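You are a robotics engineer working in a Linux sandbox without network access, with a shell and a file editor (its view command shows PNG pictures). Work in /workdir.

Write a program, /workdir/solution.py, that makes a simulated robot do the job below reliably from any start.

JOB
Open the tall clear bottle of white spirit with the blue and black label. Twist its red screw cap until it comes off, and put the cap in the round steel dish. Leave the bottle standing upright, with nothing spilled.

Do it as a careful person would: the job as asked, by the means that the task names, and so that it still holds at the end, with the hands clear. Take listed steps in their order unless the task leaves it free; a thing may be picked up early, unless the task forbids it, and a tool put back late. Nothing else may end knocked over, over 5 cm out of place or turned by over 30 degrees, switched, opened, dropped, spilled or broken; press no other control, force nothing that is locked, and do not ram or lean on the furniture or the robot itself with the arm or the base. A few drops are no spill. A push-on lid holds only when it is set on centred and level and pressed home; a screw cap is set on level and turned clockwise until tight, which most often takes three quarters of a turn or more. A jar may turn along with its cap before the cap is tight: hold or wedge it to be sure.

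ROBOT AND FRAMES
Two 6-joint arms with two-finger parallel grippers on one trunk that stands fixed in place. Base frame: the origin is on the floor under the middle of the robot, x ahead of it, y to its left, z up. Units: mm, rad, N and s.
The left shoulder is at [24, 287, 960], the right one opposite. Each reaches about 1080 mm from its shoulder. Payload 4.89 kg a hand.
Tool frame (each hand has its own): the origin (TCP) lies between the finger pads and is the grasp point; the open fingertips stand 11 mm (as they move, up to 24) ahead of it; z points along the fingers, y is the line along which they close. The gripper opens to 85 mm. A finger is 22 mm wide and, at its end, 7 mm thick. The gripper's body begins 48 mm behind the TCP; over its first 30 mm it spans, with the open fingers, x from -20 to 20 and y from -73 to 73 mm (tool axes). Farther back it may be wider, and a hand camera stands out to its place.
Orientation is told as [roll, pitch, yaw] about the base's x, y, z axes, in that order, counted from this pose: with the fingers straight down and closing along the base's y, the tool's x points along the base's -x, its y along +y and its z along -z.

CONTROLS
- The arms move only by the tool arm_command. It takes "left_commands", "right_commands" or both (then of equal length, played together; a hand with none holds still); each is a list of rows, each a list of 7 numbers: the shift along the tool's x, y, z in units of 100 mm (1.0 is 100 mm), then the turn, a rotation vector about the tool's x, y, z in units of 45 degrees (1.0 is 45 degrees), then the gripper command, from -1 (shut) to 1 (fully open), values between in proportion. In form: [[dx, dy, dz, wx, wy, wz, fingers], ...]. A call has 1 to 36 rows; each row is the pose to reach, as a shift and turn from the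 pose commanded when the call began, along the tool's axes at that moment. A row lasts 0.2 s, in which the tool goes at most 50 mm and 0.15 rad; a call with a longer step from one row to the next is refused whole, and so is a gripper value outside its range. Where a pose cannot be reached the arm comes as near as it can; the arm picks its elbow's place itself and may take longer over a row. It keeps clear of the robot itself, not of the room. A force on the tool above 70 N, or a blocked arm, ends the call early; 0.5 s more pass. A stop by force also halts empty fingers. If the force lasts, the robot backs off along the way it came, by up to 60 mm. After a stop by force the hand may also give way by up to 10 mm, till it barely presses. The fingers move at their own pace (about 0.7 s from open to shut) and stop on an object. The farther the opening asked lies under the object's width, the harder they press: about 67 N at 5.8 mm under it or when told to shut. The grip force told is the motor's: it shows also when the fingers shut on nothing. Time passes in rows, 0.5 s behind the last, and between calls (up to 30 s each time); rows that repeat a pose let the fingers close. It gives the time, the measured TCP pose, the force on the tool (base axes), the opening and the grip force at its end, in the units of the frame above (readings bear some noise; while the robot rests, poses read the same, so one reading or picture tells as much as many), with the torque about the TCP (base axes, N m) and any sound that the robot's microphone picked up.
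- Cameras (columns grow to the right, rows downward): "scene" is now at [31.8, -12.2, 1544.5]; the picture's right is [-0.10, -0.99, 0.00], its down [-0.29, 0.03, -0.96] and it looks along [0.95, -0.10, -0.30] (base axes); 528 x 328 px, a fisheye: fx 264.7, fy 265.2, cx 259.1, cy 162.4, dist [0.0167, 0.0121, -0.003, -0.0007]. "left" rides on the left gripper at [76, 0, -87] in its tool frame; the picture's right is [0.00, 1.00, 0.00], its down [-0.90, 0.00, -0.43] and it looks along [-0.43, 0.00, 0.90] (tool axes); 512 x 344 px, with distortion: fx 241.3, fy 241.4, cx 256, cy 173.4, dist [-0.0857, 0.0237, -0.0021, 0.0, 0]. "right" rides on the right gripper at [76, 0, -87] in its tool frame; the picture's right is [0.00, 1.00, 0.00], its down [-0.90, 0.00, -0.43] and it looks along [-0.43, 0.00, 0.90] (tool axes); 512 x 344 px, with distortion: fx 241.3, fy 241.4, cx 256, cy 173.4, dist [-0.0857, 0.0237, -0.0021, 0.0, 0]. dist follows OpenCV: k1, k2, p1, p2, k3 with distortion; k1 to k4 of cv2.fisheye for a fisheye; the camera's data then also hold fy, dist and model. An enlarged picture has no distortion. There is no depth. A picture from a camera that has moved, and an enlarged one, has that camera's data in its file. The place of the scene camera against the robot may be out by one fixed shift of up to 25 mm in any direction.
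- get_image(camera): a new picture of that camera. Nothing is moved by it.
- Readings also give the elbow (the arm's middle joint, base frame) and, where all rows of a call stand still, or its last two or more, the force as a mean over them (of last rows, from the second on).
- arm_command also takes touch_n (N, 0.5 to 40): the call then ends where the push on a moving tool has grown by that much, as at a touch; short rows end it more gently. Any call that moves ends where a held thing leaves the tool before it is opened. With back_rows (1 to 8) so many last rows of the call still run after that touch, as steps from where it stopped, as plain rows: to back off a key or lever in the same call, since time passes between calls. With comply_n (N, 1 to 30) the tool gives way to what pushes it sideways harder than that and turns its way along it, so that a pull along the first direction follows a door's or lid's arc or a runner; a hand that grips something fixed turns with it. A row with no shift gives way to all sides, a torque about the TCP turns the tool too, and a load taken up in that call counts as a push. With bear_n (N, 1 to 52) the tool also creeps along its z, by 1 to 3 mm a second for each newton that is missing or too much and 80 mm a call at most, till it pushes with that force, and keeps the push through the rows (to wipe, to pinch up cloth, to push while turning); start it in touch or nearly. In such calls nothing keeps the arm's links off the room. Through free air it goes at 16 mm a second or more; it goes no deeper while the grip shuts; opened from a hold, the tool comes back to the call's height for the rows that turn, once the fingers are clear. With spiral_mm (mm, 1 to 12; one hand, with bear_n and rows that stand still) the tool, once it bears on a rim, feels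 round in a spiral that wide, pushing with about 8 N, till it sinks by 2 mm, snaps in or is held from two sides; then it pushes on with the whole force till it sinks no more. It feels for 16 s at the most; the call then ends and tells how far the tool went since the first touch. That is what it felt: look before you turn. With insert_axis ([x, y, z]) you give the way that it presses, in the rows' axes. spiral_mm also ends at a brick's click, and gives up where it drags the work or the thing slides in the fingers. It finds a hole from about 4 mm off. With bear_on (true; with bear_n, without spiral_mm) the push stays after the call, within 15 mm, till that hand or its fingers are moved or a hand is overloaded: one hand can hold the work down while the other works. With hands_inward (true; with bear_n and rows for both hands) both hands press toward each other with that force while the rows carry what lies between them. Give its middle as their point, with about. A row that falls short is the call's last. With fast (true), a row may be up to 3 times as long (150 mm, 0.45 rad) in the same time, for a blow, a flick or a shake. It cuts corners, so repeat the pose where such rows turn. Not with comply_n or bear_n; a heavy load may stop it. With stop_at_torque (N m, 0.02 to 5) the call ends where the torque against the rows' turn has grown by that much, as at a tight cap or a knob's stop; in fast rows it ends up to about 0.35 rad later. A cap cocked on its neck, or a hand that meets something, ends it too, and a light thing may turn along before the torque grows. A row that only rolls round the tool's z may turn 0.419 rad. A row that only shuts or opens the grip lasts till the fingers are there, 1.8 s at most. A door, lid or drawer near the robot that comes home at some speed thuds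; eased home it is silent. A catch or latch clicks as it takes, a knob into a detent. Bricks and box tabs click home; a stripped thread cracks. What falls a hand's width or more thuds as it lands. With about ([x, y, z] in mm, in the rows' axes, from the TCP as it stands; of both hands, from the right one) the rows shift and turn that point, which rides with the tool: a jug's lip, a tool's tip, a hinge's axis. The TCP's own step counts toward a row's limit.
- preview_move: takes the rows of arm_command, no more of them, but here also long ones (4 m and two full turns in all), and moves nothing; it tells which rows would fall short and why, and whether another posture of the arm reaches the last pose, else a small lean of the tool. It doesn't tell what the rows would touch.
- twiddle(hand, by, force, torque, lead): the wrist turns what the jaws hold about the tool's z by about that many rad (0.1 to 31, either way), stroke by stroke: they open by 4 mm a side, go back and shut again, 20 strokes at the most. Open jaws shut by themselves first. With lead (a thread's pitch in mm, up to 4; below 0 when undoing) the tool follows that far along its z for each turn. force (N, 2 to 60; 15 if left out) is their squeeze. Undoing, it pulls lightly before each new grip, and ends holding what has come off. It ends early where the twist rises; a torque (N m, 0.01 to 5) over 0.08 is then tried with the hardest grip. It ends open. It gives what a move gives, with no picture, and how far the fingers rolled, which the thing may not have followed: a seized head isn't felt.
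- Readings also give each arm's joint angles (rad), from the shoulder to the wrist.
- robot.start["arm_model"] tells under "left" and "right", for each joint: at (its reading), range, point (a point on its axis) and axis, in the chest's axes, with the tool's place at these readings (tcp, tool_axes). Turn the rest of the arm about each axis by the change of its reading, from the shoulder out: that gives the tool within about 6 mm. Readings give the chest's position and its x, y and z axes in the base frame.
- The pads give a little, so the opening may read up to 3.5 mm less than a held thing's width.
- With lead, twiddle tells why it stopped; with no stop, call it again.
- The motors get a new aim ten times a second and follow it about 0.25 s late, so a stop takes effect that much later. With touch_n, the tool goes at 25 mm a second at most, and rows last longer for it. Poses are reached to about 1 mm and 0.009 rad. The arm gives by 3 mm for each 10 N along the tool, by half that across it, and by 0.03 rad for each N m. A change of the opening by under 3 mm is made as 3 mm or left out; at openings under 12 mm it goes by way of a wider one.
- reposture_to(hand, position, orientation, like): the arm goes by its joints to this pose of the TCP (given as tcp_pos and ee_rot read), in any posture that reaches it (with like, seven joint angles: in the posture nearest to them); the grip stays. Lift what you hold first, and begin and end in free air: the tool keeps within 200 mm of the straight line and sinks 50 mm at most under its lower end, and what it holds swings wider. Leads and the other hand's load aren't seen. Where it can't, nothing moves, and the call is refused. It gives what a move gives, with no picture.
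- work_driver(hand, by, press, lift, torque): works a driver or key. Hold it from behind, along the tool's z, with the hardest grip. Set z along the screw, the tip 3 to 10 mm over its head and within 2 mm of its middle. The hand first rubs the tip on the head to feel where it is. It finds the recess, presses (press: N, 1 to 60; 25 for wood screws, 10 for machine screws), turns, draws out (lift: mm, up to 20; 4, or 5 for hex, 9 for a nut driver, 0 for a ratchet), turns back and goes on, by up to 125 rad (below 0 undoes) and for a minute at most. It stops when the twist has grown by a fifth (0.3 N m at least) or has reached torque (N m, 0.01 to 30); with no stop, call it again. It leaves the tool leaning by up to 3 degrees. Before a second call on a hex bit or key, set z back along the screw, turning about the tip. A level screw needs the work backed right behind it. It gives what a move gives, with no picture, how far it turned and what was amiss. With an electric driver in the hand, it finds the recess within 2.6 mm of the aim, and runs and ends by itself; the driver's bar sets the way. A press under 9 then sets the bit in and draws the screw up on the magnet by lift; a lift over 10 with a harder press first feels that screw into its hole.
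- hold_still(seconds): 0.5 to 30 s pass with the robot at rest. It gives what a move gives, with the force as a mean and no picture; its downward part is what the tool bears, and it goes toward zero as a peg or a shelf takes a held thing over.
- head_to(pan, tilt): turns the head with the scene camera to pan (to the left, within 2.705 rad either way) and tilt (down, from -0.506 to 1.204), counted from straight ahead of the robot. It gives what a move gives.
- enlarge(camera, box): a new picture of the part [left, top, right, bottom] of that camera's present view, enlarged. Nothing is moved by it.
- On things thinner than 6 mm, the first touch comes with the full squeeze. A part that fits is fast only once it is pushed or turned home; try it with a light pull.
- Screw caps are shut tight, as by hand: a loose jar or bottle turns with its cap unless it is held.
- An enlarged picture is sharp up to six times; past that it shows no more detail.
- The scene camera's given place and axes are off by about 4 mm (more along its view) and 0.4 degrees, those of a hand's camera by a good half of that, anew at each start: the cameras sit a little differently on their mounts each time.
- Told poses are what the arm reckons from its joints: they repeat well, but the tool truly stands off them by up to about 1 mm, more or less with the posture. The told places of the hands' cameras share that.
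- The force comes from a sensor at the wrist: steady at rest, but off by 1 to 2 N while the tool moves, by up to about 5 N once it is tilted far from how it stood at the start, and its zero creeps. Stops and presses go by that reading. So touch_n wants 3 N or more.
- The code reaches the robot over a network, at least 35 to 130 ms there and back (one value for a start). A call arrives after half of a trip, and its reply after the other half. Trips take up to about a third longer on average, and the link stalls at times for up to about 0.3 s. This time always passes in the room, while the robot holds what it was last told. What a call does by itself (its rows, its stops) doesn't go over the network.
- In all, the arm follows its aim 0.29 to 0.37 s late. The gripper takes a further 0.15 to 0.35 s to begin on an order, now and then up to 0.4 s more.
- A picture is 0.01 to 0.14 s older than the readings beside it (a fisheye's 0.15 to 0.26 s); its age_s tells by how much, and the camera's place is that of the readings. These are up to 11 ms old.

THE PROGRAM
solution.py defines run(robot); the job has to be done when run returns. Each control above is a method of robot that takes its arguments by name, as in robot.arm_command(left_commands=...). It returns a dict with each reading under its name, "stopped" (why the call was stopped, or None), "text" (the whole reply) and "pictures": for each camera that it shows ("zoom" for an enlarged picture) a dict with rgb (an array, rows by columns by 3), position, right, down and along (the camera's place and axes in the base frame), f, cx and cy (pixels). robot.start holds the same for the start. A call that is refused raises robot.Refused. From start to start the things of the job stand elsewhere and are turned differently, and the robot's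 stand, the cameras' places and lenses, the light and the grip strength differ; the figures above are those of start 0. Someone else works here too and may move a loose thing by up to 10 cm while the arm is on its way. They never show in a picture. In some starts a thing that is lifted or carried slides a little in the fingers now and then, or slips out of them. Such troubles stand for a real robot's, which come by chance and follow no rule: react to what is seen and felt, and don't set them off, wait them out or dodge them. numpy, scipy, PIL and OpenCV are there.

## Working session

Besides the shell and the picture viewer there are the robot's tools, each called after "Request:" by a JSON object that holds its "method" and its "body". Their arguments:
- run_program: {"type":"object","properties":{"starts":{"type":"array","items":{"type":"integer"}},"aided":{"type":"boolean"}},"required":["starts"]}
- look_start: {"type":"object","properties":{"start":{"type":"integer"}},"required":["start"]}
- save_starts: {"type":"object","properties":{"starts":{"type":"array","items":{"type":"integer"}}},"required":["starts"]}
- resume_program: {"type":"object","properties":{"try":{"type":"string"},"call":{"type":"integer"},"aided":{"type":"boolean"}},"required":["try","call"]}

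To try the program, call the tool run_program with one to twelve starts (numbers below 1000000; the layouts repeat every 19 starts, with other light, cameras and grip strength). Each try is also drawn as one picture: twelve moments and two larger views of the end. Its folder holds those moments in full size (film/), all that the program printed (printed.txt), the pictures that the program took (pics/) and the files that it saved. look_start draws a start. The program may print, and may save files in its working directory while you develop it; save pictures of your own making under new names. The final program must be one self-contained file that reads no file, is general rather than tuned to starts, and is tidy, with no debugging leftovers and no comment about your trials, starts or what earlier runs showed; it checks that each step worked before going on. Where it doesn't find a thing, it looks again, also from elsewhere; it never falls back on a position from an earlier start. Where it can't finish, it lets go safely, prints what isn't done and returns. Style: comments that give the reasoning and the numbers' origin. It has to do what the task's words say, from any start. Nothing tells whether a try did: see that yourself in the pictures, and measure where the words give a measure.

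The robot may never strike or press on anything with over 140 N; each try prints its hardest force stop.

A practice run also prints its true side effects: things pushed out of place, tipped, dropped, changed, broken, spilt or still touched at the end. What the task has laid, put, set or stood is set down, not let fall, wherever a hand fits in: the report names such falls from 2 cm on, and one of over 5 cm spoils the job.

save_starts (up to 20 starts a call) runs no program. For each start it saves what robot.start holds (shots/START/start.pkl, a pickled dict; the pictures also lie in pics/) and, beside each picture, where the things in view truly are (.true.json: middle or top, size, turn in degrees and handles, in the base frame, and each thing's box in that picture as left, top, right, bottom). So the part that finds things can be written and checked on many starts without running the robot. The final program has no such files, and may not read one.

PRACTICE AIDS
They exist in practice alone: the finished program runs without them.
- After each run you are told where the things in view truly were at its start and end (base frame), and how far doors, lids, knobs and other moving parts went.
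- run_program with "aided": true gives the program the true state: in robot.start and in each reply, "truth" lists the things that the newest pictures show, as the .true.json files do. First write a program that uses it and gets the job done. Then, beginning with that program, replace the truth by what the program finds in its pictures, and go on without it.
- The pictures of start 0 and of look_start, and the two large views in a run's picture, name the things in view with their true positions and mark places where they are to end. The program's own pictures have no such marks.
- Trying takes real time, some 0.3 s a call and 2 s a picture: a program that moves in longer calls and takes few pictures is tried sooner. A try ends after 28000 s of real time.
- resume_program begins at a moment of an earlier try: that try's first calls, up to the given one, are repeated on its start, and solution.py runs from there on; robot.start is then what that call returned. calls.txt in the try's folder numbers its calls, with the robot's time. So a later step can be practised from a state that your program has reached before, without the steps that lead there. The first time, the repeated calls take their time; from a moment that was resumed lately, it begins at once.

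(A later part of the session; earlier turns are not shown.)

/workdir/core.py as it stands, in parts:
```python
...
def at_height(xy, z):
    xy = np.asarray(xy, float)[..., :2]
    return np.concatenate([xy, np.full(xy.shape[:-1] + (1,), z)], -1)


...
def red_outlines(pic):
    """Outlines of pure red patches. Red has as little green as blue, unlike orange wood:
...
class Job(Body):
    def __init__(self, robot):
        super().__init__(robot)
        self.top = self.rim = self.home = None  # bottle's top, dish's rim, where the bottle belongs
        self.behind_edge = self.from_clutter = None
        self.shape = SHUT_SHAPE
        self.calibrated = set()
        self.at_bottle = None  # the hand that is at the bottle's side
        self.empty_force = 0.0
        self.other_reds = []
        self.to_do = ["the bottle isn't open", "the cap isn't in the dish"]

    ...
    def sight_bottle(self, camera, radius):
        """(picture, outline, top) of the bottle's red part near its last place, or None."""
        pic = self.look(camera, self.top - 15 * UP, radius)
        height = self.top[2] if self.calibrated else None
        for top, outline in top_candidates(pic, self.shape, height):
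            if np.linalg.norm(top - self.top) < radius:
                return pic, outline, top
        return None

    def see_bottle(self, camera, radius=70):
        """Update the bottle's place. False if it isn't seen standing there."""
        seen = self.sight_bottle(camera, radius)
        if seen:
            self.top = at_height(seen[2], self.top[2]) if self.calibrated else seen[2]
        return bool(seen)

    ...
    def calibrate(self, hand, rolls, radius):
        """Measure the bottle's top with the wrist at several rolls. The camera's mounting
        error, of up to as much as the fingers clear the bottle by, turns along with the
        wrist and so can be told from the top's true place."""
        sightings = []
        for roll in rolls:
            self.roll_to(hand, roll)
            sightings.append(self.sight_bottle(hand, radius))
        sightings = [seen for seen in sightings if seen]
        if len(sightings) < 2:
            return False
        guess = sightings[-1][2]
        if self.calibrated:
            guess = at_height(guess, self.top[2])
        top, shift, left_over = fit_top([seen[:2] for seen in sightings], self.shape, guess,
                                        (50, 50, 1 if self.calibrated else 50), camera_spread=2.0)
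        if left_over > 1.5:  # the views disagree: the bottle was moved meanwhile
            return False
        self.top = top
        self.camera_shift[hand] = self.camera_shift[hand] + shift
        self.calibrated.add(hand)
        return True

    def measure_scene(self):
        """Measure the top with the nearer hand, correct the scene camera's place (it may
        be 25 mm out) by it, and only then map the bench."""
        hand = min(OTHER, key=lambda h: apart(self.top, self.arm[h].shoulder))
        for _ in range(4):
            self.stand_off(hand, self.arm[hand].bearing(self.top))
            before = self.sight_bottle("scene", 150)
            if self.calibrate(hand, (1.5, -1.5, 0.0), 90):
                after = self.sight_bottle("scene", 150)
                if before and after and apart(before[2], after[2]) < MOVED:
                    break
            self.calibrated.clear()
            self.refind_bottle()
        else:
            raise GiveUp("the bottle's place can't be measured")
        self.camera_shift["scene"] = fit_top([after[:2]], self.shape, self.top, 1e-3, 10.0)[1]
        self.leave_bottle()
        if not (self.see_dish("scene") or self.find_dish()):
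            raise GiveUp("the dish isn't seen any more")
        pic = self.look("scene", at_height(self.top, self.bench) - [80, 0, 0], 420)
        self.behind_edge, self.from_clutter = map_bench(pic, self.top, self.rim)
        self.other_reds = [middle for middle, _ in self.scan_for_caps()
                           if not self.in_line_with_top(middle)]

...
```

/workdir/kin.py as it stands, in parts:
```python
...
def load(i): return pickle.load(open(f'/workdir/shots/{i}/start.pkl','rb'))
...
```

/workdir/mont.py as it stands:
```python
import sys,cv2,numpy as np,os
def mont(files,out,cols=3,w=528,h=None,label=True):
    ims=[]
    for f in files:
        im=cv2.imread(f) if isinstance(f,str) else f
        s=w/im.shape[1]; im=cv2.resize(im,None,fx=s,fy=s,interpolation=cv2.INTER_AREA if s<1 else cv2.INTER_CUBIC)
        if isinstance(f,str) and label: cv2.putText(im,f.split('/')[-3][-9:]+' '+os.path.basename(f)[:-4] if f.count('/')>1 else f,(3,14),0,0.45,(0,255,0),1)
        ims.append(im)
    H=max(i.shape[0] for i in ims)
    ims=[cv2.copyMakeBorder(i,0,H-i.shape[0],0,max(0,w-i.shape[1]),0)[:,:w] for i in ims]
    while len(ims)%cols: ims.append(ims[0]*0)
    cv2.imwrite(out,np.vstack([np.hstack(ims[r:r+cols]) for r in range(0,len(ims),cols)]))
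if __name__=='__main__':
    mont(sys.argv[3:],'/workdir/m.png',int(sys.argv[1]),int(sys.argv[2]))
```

```bash
cd /workdir && cat runs/011_start2/log.txt | cut -c1-230; cat > zp.py <<'EOF'
import sys,pickle,cv2,numpy as np
from mont import mont
import core
D=pickle.load(open(f'runs/{sys.argv[1]}/dev.pkl','rb'))
sel=[int(a) for a in sys.argv[2:]]
ims=[]
for n,cam,p,T,sh in D['pics']:
    if sel and not (n in sel if len(sel)!=2 else sel[0]<=n<=sel[1]): continue
    im=p['rgb'][...,::-1].copy()
    for o in core.red_outlines(p): cv2.polylines(im,[o.astype(np.int32)],True,(0,255,0),1)
    cv2.putText(im,f'{n} {cam}',(5,30),0,1.0,(0,255,255),2); ims.append(im)
c=min(len(ims),6 if len(ims)>12 else 4); mont(ims,'m.png',c,min(400,1500//c))
EOF
python3 zp.py 011_start2
```

```text
    #1 2.1 arm l [450.1, 461.8, 1220.0] F [-0.4, 0.0, 0.5] Mz 0.0 w 85.0 0.2 q 1.6 -0.459 
    #2 4.2 arm r [449.7, -462.2, 1220.0] F [0.2, 0.0, -0.3] Mz 0.0 w 85.0 0.1 q 1.602 -0.459 
#6 find_bottle() -> True top [ 911.8   48.2 1058.6] err [-8.2  0.2 12.6] tilt 0 yaw 71.0
      rim score 0.37 [1004.8 -439.   854.6]
      rim score 0.82 [ 854.8 -220.   854.6]
      rim score 0.69 [ 857.8 -217.   854.6]
      rim score 0.31 [998.8 173.  854.6]
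      rim score 0.45 [896.8 710.  854.6]
      rim score 0.82 [ 856.8 -218.   854.6]
#12 see_dish(scene,[ 854.8 -220.   854.6]) -> True rim [ 856.8 -218.   854.6] err [-8.2  3. ]
#12 find_dish() -> True rim [ 856.8 -218.   854.6] err [-8.2  3. ]
    #13 10.0 arm l [710.1, 135.6, 1069.2] F [-1.9, -0.2, 0.0] Mz 0.1 w 85.0 0.0 q 2.011 -0.101 
    #15 11.7 arm l [710.5, 136.3, 1069.0] F [-1.3, -0.4, -0.4] Mz 0.12 w 85.0 0.1 q 2.011 -1.503 
    #17 14.2 arm l [710.3, 136.2, 1069.5] F [-1.6, -0.2, -0.2] Mz 0.09 w 85.0 0.0 q 2.011 1.504 
    #19 15.9 arm l [710.4, 136.1, 1069.2] F [-1.4, -0.5, -0.3] Mz 0.13 w 85.0 0.1 q 2.011 -0.002 
#20 calibrate(left,(1.50,-1.50,0.00),90) -> True top [ 921.7   47.2 1046. ] err [ 1.7 -0.8  0. ] tilt 0 yaw 71.0 shift {'s': '[0. 0. 0.]', 'r': '[0. 0. 0.]', 'l': '[-0.8  1.1  0.5]'}
#22 see_bottle(scene,170) -> True top [ 910.6   48.2 1059. ] err [-9.4  0.2 13. ] tilt 0 yaw 71.0
#22 refind_bottle() -> None top [ 910.6   48.2 1059. ] err [-9.4  0.2 13. ] tilt 0 yaw 71.0
    #23 17.3 arm l [709.1, 136.2, 1069.3] F [-1.4, -0.6, -0.2] Mz 0.14 w 85.0 0.0 q 2.012 -0.091 
    #25 19.2 arm l [709.2, 136.3, 1069.2] F [-1.5, -0.3, 0.2] Mz 0.1 w 85.0 0.0 q 2.012 -1.501 
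    #27 21.6 arm l [708.9, 136.0, 1069.1] F [-1.2, -0.1, 0.3] Mz 0.08 w 85.0 0.1 q 2.012 1.501 
    #29 23.3 arm l [709.2, 136.3, 1068.9] F [-1.4, -0.4, -0.3] Mz 0.11 w 85.0 0.1 q 2.014 -0.009 
#30 calibrate(left,(1.50,-1.50,0.00),90) -> True top [ 922.1   47.  1046.3] err [ 2.1 -1.   0.3] tilt 0 yaw 71.0 shift {'s': '[0. 0. 0.]', 'r': '[0. 0. 0.]', 'l': '[-0.8  1.2  0.6]'}
#32 see_bottle(scene,170) -> True top [ 909.6   47.9 1059.7] err [-10.4  -0.1  13.7] tilt 0 yaw 71.0
#32 refind_bottle() -> None top [ 909.6   47.9 1059.7] err [-10.4  -0.1  13.7] tilt 0 yaw 71.0
    #33 24.7 arm l [708.0, 136.6, 1069.5] F [-1.5, -0.2, -0.2] Mz 0.09 w 85.0 0.1 q 2.016 -0.096 
    #35 26.4 arm l [707.9, 136.2, 1070.0] F [-1.4, 0.0, 0.1] Mz 0.05 w 85.0 0.2 q 2.014 -1.503 
    #37 28.9 arm l [707.7, 136.6, 1069.9] F [-1.4, -0.5, -0.1] Mz 0.12 w 85.0 0.0 q 2.016 1.508 
    #39 30.6 arm l [707.7, 136.6, 1069.6] F [-1.4, -0.5, 0.0] Mz 0.12 w 85.0 0.0 q 2.016 -0.005 
#40 calibrate(left,(1.50,-1.50,0.00),90) -> True top [ 922.1   47.1 1046. ] err [ 2.1 -0.9 -0. ] tilt 0 yaw 71.0 shift {'s': '[0. 0. 0.]', 'r': '[0. 0. 0.]', 'l': '[-1.   1.   0.5]'}
#42 see_bottle(scene,170) -> True top [ 909.7   47.9 1059.6] err [-10.3  -0.1  13.6] tilt 0 yaw 71.0
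#42 refind_bottle() -> None top [ 909.7   47.9 1059.6] err [-10.3  -0.1  13.6] tilt 0 yaw 71.0
    #43 31.9 arm l [708.8, 136.6, 1069.8] F [-1.6, -0.5, -0.2] Mz 0.14 w 85.0 0.1 q 2.014 -0.098 
    #45 33.7 arm l [708.7, 135.7, 1069.7] F [-1.9, -0.6, -0.1] Mz 0.17 w 85.0 0.2 q 2.014 -1.497 
    #47 36.2 arm l [708.6, 136.0, 1069.6] F [-1.5, -0.1, 0.0] Mz 0.08 w 85.0 0.1 q 2.014 1.497 
    #49 38.0 arm l [708.4, 135.8, 1069.5] F [-1.5, -0.3, -0.1] Mz 0.1 w 85.0 0.1 q 2.014 0.0 
#50 calibrate(left,(1.50,-1.50,0.00),90) -> True top [ 921.2   47.5 1046. ] err [ 1.2 -0.5  0. ] tilt 0 yaw 71.0 shift {'s': '[0. 0. 0.]', 'r': '[0. 0. 0.]', 'l': '[-0.8  1.1  0.6]'}
#52 see_bottle(scene,170) -> True top [ 909.6   47.8 1059.5] err [-10.4  -0.2  13.5] tilt 0 yaw 71.0
#52 refind_bottle() -> None top [ 909.6   47.8 1059.5] err [-10.4  -0.2  13.5] tilt 0 yaw 71.0
#52 let_go() -> None top [ 909.6   47.8 1059.5] err [-10.4  -0.2  13.5] tilt 0 yaw 71.0
```

View /workdir/m.png

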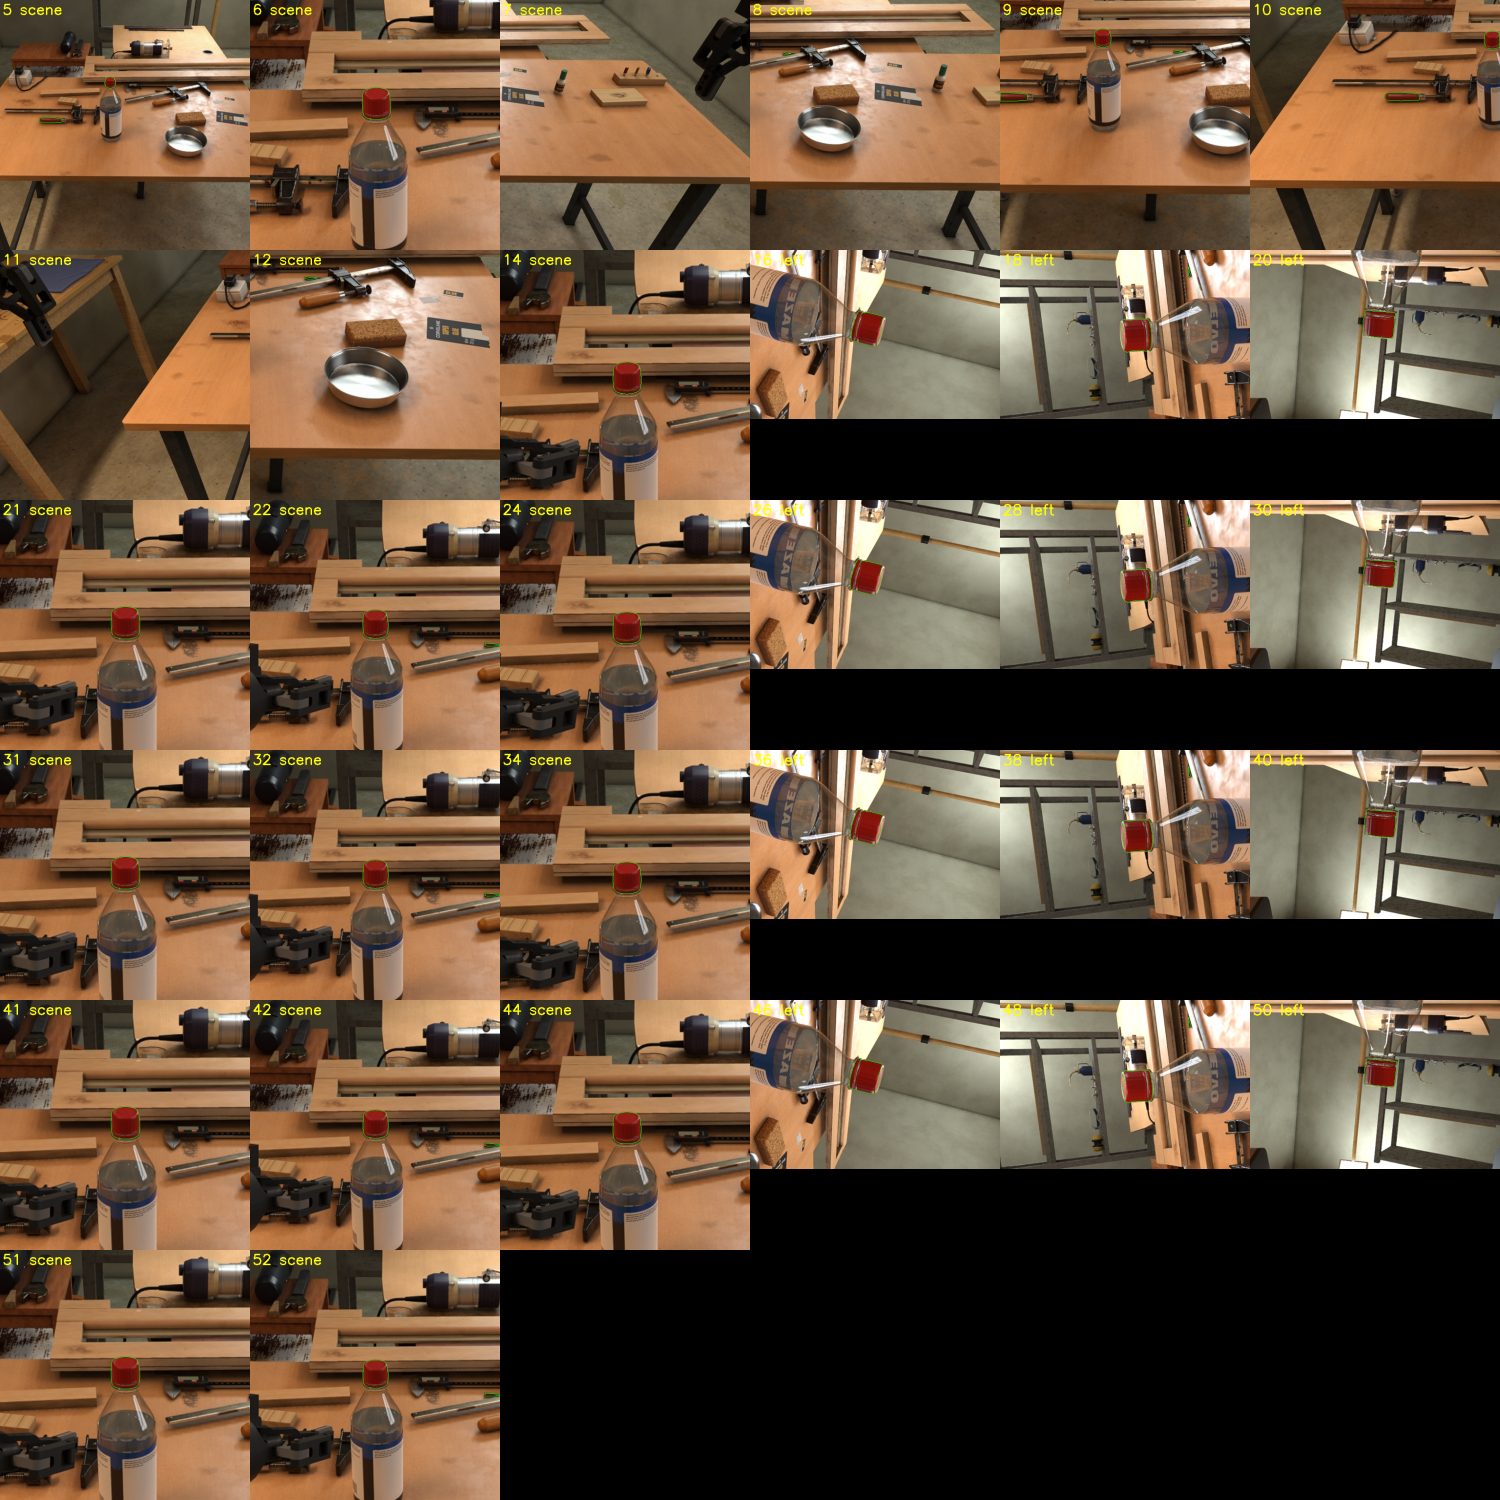

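```bash
cd /workdir && python3 - <<'EOF'
s=open('core.py').read()
s=s.replace("height = self.top[2] if self.calibrated else None","height = self.top[2] if self.height_known else None")
s=s.replace("self.top = at_height(seen[2], self.top[2]) if self.calibrated else seen[2]","self.top = at_height(seen[2], self.top[2]) if self.height_known else seen[2]")
s=s.replace("""        if self.calibrated:
            guess""","""        if self.height_known:
            guess""")
s=s.replace("(50, 50, 1 if self.calibrated else 50)","(50, 50, 1 if self.height_known else 50)")
s=s.replace("""            self.calibrated.clear()
""","")
s=s.replace("""        self.camera_shift["scene"] = fit_top""","""        self.height_known = True
        self.camera_shift["scene"] = fit_top""")
s=s.replace("""        self.calibrated = set()
""","""        self.calibrated, self.height_known = set(), False
""")
open('core.py','w').write(s)
EOF
cat core.py dev.py > solution.py
```

```text
(no output)
```

Request:
{"method": "run_program", "body": {"starts": [2], "aided": true}}

```text
start 2: the program ran to its end; ended at 153 s after 126 calls; force stops 0; side effects: none; picture: runs/012_start2/film.png
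truly, at the start (base frame, mm): white spirit bottle middle [920.0, 48.0, 921.0], turned 71.0 degrees; steel parts dish middle [865.0, -221.0, 821.0], turned 180.0 degrees
truly, at the end (base frame, mm): white spirit bottle middle [924.0, 49.0, 921.0], turned 105.0 degrees; steel parts dish middle [865.0, -221.0, 821.0], turned 180.0 degrees
truly, parts that move: spare bar clamp screw handle turns from -432 (shut) to 4032 (open) degrees: 0 at the start, 0 to 0 on the way, 0 at the end; spare bar clamp jaw slides from 30 (shut) to 325 (open) mm: 60 at the start, 60 to 60 on the way, 60 at the end; spare bar clamp pad slides from -3 (shut) to 28 (open) mm: 0 at the start, 0 to 0 on the way, 0 at the end; spare bar clamp clutch lever turns from 0 (shut) to 14 (open) degrees: -0 at the start, -0 to -0 on the way, -0 at the end; bar clamp screw handle turns from -432 (shut) to 4032 (open) degrees: 0 at the start, 0 to 0 on the way, 0 at the end; caliper power button slides from 0 (shut) to 1 (open) mm: -0 at the start, -0 to -0 on the way, -0 at the end; caliper zero button slides from 0 (shut) to 1 (open) mm: -0 at the start, -0 to -0 on the way, -0 at the end; caliper slider slides from 0 (shut) to 150 (open) mm: 0 at the start, 0 to 0 on the way, 0 at the end
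Done: the cap is in the dish, and the open bottle stands in its place.
```

```bash
cd /workdir && cat runs/012_start2/log.txt | cut -c1-200 | tail -n +18
```

```text
      rim score 0.81 [ 864.8 -222.   842.2]
#23 see_dish(scene) -> True rim [ 864.8 -222.   842.2] err [-0.2 -1. ]
#28 measure_scene() -> None top [ 921.2   47.4 1046.2] err [ 1.2 -0.6  0.2] tilt 0 yaw 71.0 shift {'s': '[1.  5.6 7.3]', 'r': '[0. 0. 0.]', 'l': '[-1.   1.2  0.6]'}
#28 work_spot(left) -> (470.92,[ 790.   -50.  1046.2]) top [ 921.2   47.4 1046.2] err [ 1.2 -0.6  0.2] tilt 0 yaw 71.0
#28 work_spot(right) -> (inf,None) top [ 921.2   47.4 1046.2] err [ 1.2 -0.6  0.2] tilt 0 yaw 71.0
#28 plan() -> (left,[ 790.   -50.  1046.2]) top [ 921.2   47.4 1046.2] err [ 1.2 -0.6  0.2] tilt 0 yaw 71.0
    #29 24.5 arm l [720.9, 135.8, 1054.7] F [-1.5, 0.3, 0.2] Mz 0.04 w 85.0 0.0 q 1.99 -0.096 
    #30 26.2 arm l [772.2, 111.4, 971.4] F [-1.8, -0.4, 0.2] Mz 0.14 w 85.0 0.0 q 1.836 -0.089 
#31 see_bottle(left) -> True top [ 921.    47.3 1046.2] err [ 1.  -0.7  0.2] tilt 0 yaw 71.0
    #32 27.7 arm l [813.4, 93.7, 969.8] F [-1.7, 0.0, 0.1] Mz 0.05 w 85.0 0.0 q 1.688 -0.082 
#33 see_bottle(left) -> True top [ 921.5   47.  1046.2] err [ 1.5 -1.   0.2] tilt 0 yaw 71.0
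    #34 28.9 arm l [855.9, 75.4, 969.4] F [-1.8, -0.1, 0.0] Mz 0.08 w 85.0 0.2 q 1.527 -0.07 
#35 see_bottle(left) -> True top [ 916.7   49.2 1046.2] err [-3.3  1.2  0.2] tilt 0 yaw 71.0
    #36 32.5 arm l [882.6, 64.3, 935.7] F [-1.3, -0.4, 0.3] Mz 0.12 w 85.0 0.1 q 1.415 -0.068 
    #38 34.9 arm l [914.5, 49.7, 925.4] F [-1.8, -0.3, 0.1] Mz 0.13 w 85.0 0.0 q 1.272 -0.068 
    #40 37.0 arm l [913.7, 50.4, 926.0] F [-2.6, 0.3, 0.1] Mz 0.09 w 69.8 42.2 q 1.274 -0.066 
#40 take_bottle(left,[ 790.   -50.  1046.2]) -> True top [ 916.7   49.2 1046.2] err [-3.3  1.2 -0.8] tilt 0 yaw 72.0 tcp-axis(tool) [ 2.3 -0.3 -6.3]
    #41 38.5 arm l [914.4, 49.9, 936.8] F [-1.6, -0.1, -6.9] Mz 0.07 w 69.8 42.1 q 1.276 -0.068 
      rim score 0.81 [ 863.8 -223.   842.2]
#42 see_dish(scene) -> True rim [ 863.8 -223.   842.2] err [-1.2 -2. ]
    #43 41.2 arm l [866.8, 2.8, 942.5] F [0.7, 1.9, 2.8] Mz 0.08 w 69.8 37.5 q 1.361 -0.045 
    #44 43.7 arm l [867.2, 3.1, 942.8] F [-0.5, 1.2, 0.9] Mz 0.1 w 85.0 0.1 q 1.36 -0.047 
    #45 46.0 arm l [738.7, 57.0, 981.8] F [-1.2, -0.7, -0.1] Mz 0.15 w 85.0 0.1 q 1.85 -0.045 
#46 see_bottle(left) -> True top [ 876.4   11.7 1046.2] err [ 3.4 -1.3  0.2] tilt 0 yaw 105.0
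#46 release_bottle(left) -> None top [ 876.4   11.7 1046.2] err [ 3.4 -1.3  0.2] tilt 0 yaw 105.0
#46 carry_bottle(left,[ 790.   -50.  1046.2]) -> None top [ 876.4   11.7 1046.2] err [ 3.4 -1.3  0.2] tilt 0 yaw 105.0
      rim score 0.81 [ 862.8 -221.   842.2]
#47 see_dish(scene) -> True rim [ 862.8 -221.   842.2] err [-2.2  0. ]
    #48 47.5 arm l [731.1, 83.8, 970.0] F [-1.0, -0.6, 0.0] Mz 0.11 w 85.0 0.1 q 1.918 -0.094 
#49 see_bottle(left) -> True top [ 877.8    9.8 1046.2] err [ 4.8 -3.2  0.2] tilt 0 yaw 105.0
    #50 48.8 arm l [772.8, 62.1, 971.0] F [-1.9, -0.3, 0.0] Mz 0.13 w 85.0 0.1 q 1.766 -0.079 
#51 see_bottle(left) -> True top [ 875.3   11.  1046.2] err [ 2.3 -2.   0.2] tilt 0 yaw 105.0
    #52 50.1 arm l [811.4, 43.3, 969.1] F [-1.6, 0.3, -0.4] Mz 0.06 w 85.0 0.1 q 1.621 -0.077 
#53 see_bottle(left) -> True top [ 870.1   14.3 1046.2] err [-2.9  1.3  0.2] tilt 0 yaw 105.0
    #54 52.8 arm l [837.2, 31.1, 935.9] F [-1.4, -0.1, 0.6] Mz 0.1 w 85.0 0.0 q 1.517 -0.073 
    #56 55.2 arm l [867.9, 15.3, 925.3] F [-1.9, -0.2, -0.3] Mz 0.11 w 85.0 0.0 q 1.384 -0.073 
    #58 57.9 arm l [867.4, 15.1, 925.8] F [-1.9, -1.1, 3.0] Mz 0.14 w 69.4 28.6 q 1.384 -0.073 
#58 take_bottle(left,[ 790.   -50.  1046.2]) -> True top [ 870.1   14.3 1046.2] err [-2.9  2.3  0.2] tilt 0 yaw 106.0 tcp-axis(tool) [ 2.2  0.2 -6. ]
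    #59 59.5 arm l [868.4, 14.8, 936.4] F [-1.5, -0.1, -7.4] Mz 0.08 w 69.0 28.6 q 1.386 -0.072 
      rim score 0.81 [ 864.8 -222.   842.2]
#60 see_dish(scene) -> True rim [ 864.8 -222.   842.2] err [-0.2 -1. ]
    #61 61.5 arm l [827.3, -28.8, 938.6] F [-1.3, -0.1, -7.2] Mz 0.08 w 69.0 28.3 q 1.44 -0.045 
      rim score 0.80 [ 863.8 -223.   842.2]
#62 see_dish(scene) -> True rim [ 863.8 -223.   842.2] err [-1.2 -2. ]
    #63 63.2 arm l [787.4, -49.3, 937.5] F [-1.4, 0.0, -6.7] Mz 0.08 w 69.0 28.4 q 1.522 -0.026 
    #64 65.7 arm l [787.4, -49.6, 925.8] F [-2.0, -0.6, -3.6] Mz 0.14 w 69.0 28.5 q 1.518 -0.026 ['stopped in row 8 (left hand): the force on the tool changed by as much as was asked; the commanded po
    #65 66.9 arm l [787.3, -49.6, 925.8] F [-0.8, -0.2, -2.8] Mz 0.13 w 69.0 28.8 q 1.518 -0.026 ['stopped in row 3 (left hand): the force on the tool changed by as much as was asked; the commanded po
    #66 68.7 arm l [787.3, -49.6, 925.8] F [-1.6, -0.1, 0.4] Mz 0.12 w 85.0 0.0 q 1.518 -0.026 
    #67 71.0 arm l [662.1, 14.1, 968.0] F [-1.3, -0.7, -0.6] Mz 0.14 w 85.0 0.0 q 1.981 -0.033 
#68 see_bottle(left) -> True top [ 796.   -53.8 1046.2] err [ 3.  -1.8  0.2] tilt 0 yaw 106.0
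#68 release_bottle(left) -> None top [ 796.   -53.8 1046.2] err [ 3.  -1.8  0.2] tilt 0 yaw 106.0
#68 carry_bottle(left,[ 790.   -50.  1046.2]) -> None top [ 796.   -53.8 1046.2] err [ 3.  -1.8  0.2] tilt 0 yaw 106.0
      rim score 0.81 [ 862.8 -221.   842.2]
#69 see_dish(scene) -> True rim [ 862.8 -221.   842.2] err [-2.2  0. ]
#69 work_spot(left) -> (22.22,[ 796.   -53.8 1046.2]) top [ 796.   -53.8 1046.2] err [ 3.  -1.8  0.2] tilt 0 yaw 106.0
#69 work_spot(right) -> (1420.72,[ 780.    30.  1046.2]) top [ 796.   -53.8 1046.2] err [ 3.  -1.8  0.2] tilt 0 yaw 106.0
#69 plan() -> (left,[ 796.   -53.8 1046.2]) top [ 796.   -53.8 1046.2] err [ 3.  -1.8  0.2] tilt 0 yaw 106.0
    #70 72.2 arm l [659.5, 33.8, 970.0] F [-1.4, -0.2, -0.6] Mz 0.1 w 85.0 0.0 q 2.032 -0.096 
#71 see_bottle(left) -> True top [ 797.2  -55.1 1046.2] err [ 4.2 -3.1  0.2] tilt 0 yaw 106.0
    #72 73.5 arm l [699.3, 8.3, 970.2] F [-1.8, -0.2, -0.4] Mz 0.14 w 85.0 0.0 q 1.887 -0.087 
#73 see_bottle(left) -> True top [ 796.4  -54.5 1046.2] err [ 3.4 -2.5  0.2] tilt 0 yaw 106.0
    #74 74.8 arm l [735.9, -15.2, 970.4] F [-2.0, -0.3, -0.3] Mz 0.14 w 85.0 0.1 q 1.745 -0.077 
#75 see_bottle(left) -> True top [ 795.   -53.4 1046.2] err [ 2.  -1.4  0.2] tilt 0 yaw 106.0
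    #76 77.7 arm l [764.2, -33.5, 935.2] F [-2.0, -0.1, 0.0] Mz 0.14 w 85.0 0.1 q 1.628 -0.084 
    #78 80.2 arm l [793.4, -52.2, 925.1] F [-1.9, -0.2, -0.1] Mz 0.14 w 85.0 0.2 q 1.503 -0.068 
    #80 82.9 arm l [792.9, -51.7, 925.9] F [-1.6, -0.1, 2.4] Mz 0.16 w 69.4 29.6 q 1.503 -0.07 
#80 take_bottle(left,[ 796.   -53.8 1046.2]) -> True top [ 795.   -53.4 1046.2] err [ 2.  -1.4 -0.8] tilt 0 yaw 106.0 tcp-axis(tool) [ 0.1  0.2 -0.2]
    #81 87.3 arm r [795.0, -54.7, 1092.4] F [-0.1, -0.2, 0.2] Mz -0.02 w 85.0 0.1 q 0.374 0.003 
    #82 89.3 arm r [795.7, -53.3, 1091.6] F [0.5, -0.2, -0.1] Mz 0.0 w 85.0 0.0 q 0.365 -0.705 
    #84 91.0 arm r [795.3, -53.0, 1091.6] F [0.2, -0.7, 0.2] Mz -0.02 w 85.0 0.0 q 0.365 0.855 
    #86 92.8 arm r [795.9, -52.9, 1091.4] F [-0.1, -0.3, 0.2] Mz -0.02 w 85.0 0.0 q 0.358 2.396 
#87 calibrate(right,(-0.70,0.85,2.40),60) -> True top [ 793.   -52.3 1045.7] err [ 0.  -0.3 -1.3] tilt 0 yaw 106.0 shift {'s': '[1.  5.6 7.3]', 'r': '[ 1.3  1.  -2.6]', 'l': '[-1.   1.2  0.6]'}
    #88 94.3 arm r [792.2, -53.3, 1070.4] F [0.3, -0.3, 0.4] Mz -0.01 w 85.0 0.0 q 0.518 2.405 
    #89 96.0 arm r [793.2, -51.9, 1050.3] F [0.0, -0.3, 0.6] Mz 0.01 w 85.0 0.0 q 0.571 2.396 
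    #90 98.4 arm r [793.2, -52.1, 1050.6] F [1.4, -0.7, 0.6] Mz 0.0 w 34.3 78.7 q 0.574 2.398 
#90 take_cap(right) -> None top [ 793.   -52.3 1045.7] err [ 0.  -0.3 -0.3] tilt 0 yaw 106.0 lid [793.0, -52.0, 1035.0] 0
    #91 101.1 arm r [793.1, -51.9, 1051.0] F [1.6, -0.3, 2.9] Mz -0.05 w 34.3 78.3 q 0.576 1.595 
    #92 110.6 twi r [792.9, -51.6, 1058.1] F [0.4, -0.4, -0.2] Mz -0.04 w 34.3 78.7 q 0.543 -2.594 ['fingers rolled: -4.189', 'strokes: 2', 'stopped: it has come off its thread and is still held']
    #93 113.1 arm r [793.2, -52.5, 1090.8] F [0.2, 0.0, -0.4] Mz -0.03 w 33.9 78.8 q 0.387 -2.594 
#94 see_bottle(scene,100) -> True top [ 786.8  -51.9 1045.7] err [-7.2  0.1 -1.3] tilt 0 yaw 106.0
#94 unscrew(right) -> None top [ 786.8  -51.9 1045.7] err [-7.2  0.1 -1.3] tilt 0 yaw 106.0
      rim score 0.64 [ 867.8 -216.   841.7]
#95 see_dish(scene) -> True rim [ 867.8 -216.   841.7] err [2.8 5. ]
#95 dish_pose(right) -> ((0.00,-2.60,[ 867.8 -216.   825.7],arr),81.94) rim [ 867.8 -216.   841.7] err [2.8 5. ]
    #96 115.2 arm r [863.3, -216.6, 1090.5] F [0.1, 0.3, 0.1] Mz -0.01 w 33.9 78.5 q 0.279 -2.602 
      rim score 0.99 [ 866.8 -220.   841.7]
#97 see_dish(right) -> True rim [ 866.8 -220.   841.7] err [1.8 1. ]
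    #98 117.1 arm r [867.2, -219.9, 906.2] F [-0.1, -0.2, 0.3] Mz 0.0 w 33.9 78.7 q 0.846 -2.608 
      rim score 0.70 [ 862.8 -221.   841.7]
#99 see_dish(right) -> True rim [ 862.8 -221.   841.7] err [-2.2  0. ]
    #100 118.7 arm r [866.6, -220.0, 855.7] F [0.0, 0.0, 0.4] Mz -0.01 w 33.9 79.0 q 0.913 -2.608 
    #101 121.2 arm r [866.8, -219.5, 837.2] F [0.3, 0.1, 0.9] Mz 0.0 w 33.9 78.9 q 0.934 -2.601 ['stopped in row 9 (right hand): the force on the tool changed by as much as was asked; the commanded po
    #102 122.9 arm r [866.8, -219.5, 837.2] F [0.1, -0.1, 0.6] Mz -0.01 w 55.0 0.1 q 0.934 -2.601 
    #103 124.4 arm r [866.6, -219.9, 905.2] F [0.4, 0.1, -0.3] Mz -0.03 w 55.0 0.0 q 0.853 -2.608 
#103 put_cap(right) -> True top [ 786.8  -51.9 1045.7] err [-6.2  0.1 -0.3] tilt 0 yaw 106.0 lid [867.0, -220.0, 825.0] 0
      rim score 0.87 [ 864.8 -222.   841.7]
#104 see_dish(right) -> True rim [ 864.8 -222.   841.7] err [-0.2 -1. ]
#105 find_cap(right,[ 864.8 -222.   841.7]) -> ([ 864.6 -219.   799.7],2.69) top [ 786.8  -51.9 1045.7] err [-6.2  0.1 -0.3] tilt 0 yaw 106.0 lid [867.0, -220.0, 825.0] 0
#105 cap_in_dish(right) -> True rim [ 864.8 -222.   841.7] err [-0.2 -1. ] lid [867.0, -220.0, 825.0] 0
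    #106 126.4 arm r [866.4, -219.4, 1091.3] F [0.0, -0.2, 0.2] Mz -0.01 w 55.0 0.2 q 0.257 -2.608 
    #107 127.3 arm r [866.3, -219.4, 1090.8] F [0.0, -0.3, 0.0] Mz -0.02 w 55.0 0.2 q 0.25 -2.608 
    #108 129.1 arm r [867.1, -219.3, 1090.2] F [-0.1, -0.2, -0.1] Mz -0.02 w 55.0 0.1 q 0.243 -0.993 
    #109 132.4 arm r [449.8, -462.9, 1220.2] F [0.1, -0.2, 0.1] Mz -0.01 w 55.0 0.0 q 1.599 -0.459 
    #110 134.3 arm r [450.0, -462.6, 1220.4] F [-0.1, 0.0, 0.3] Mz -0.01 w 85.0 0.1 q 1.597 -0.457 
      rim score 0.79 [ 863.8 -223.   841.7]
#111 see_dish(scene) -> True rim [ 863.8 -223.   841.7] err [-1.2 -2. ]
    #112 135.8 arm l [793.0, -51.9, 937.9] F [-1.6, -0.5, -7.1] Mz 0.14 w 69.4 29.0 q 1.508 -0.072 
      rim score 0.78 [ 862.8 -221.   841.7]
#113 see_dish(scene) -> True rim [ 862.8 -221.   841.7] err [-2.2  0. ]
    #114 137.9 arm l [836.0, -9.2, 937.3] F [-1.8, -0.5, -7.3] Mz 0.17 w 69.4 29.2 q 1.45 -0.103 
      rim score 0.78 [ 864.8 -222.   841.7]
#115 see_dish(scene) -> True rim [ 864.8 -222.   841.7] err [-0.2 -1. ]
    #116 139.9 arm l [886.5, 29.9, 938.0] F [-1.9, -0.6, -7.2] Mz 0.19 w 69.4 29.0 q 1.34 -0.131 
      rim score 0.79 [ 863.8 -223.   841.7]
#117 see_dish(scene) -> True rim [ 863.8 -223.   841.7] err [-1.2 -2. ]
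    #118 141.6 arm l [923.4, 49.8, 937.6] F [-1.9, -0.4, -6.9] Mz 0.15 w 69.4 29.2 q 1.23 -0.147 
    #119 144.1 arm l [923.0, 49.5, 926.0] F [-1.2, 0.0, -3.2] Mz 0.11 w 69.4 28.9 q 1.229 -0.147 ['stopped in row 8 (left hand): the force on the tool changed by as much as was asked; the commanded po
    #120 145.4 arm l [923.1, 49.5, 926.0] F [-1.5, -0.1, -2.7] Mz 0.16 w 69.4 29.7 q 1.229 -0.147 ['stopped in row 3 (left hand): the force on the tool changed by as much as was asked; the commanded p
    #121 147.1 arm l [923.0, 49.5, 926.0] F [-1.7, -0.2, -0.1] Mz 0.14 w 85.0 0.0 q 1.229 -0.147 
    #122 149.4 arm l [805.4, 124.9, 967.6] F [-1.5, -0.4, -0.7] Mz 0.15 w 85.0 0.1 q 1.744 -0.185 
#123 see_bottle(left) -> False top [ 917.2   49.5 1045.7] err [-6.8  0.5 -0.3] tilt 0 yaw 105.0
#124 see_bottle(scene,170) -> True top [ 921.7   49.2 1045.7] err [-2.3  0.2 -0.3] tilt 0 yaw 105.0
#124 refind_bottle() -> None top [ 921.7   49.2 1045.7] err [-2.3  0.2 -0.3] tilt 0 yaw 105.0
#124 release_bottle(left) -> None top [ 921.7   49.2 1045.7] err [-2.3  0.2 -0.3] tilt 0 yaw 105.0
#124 carry_bottle(left,[ 916.7   49.2 1046.2]) -> None top [ 921.7   49.2 1045.7] err [-2.3  0.2 -0.3] tilt 0 yaw 105.0
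      rim score 0.79 [ 862.8 -221.   841.7]
#125 see_dish(scene) -> True rim [ 862.8 -221.   841.7] err [-2.2  0. ]
    #126 153.4 arm l [449.5, 462.1, 1220.2] F [0.3, -0.3, 0.0] Mz 0.0 w 85.0 0.0 q 1.604 -0.463 
#126 return_bottle() -> None top [ 921.7   49.2 1045.7] err [-2.3  0.2 -0.3] tilt 0 yaw 105.0
```

View /workdir/runs/012_start2/film.png

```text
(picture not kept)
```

```bash
cd /workdir && python3 zp.py 012_start2 33 35 53 75 87 94 97 99 104 105 123 124
```

```text
(no output)
```

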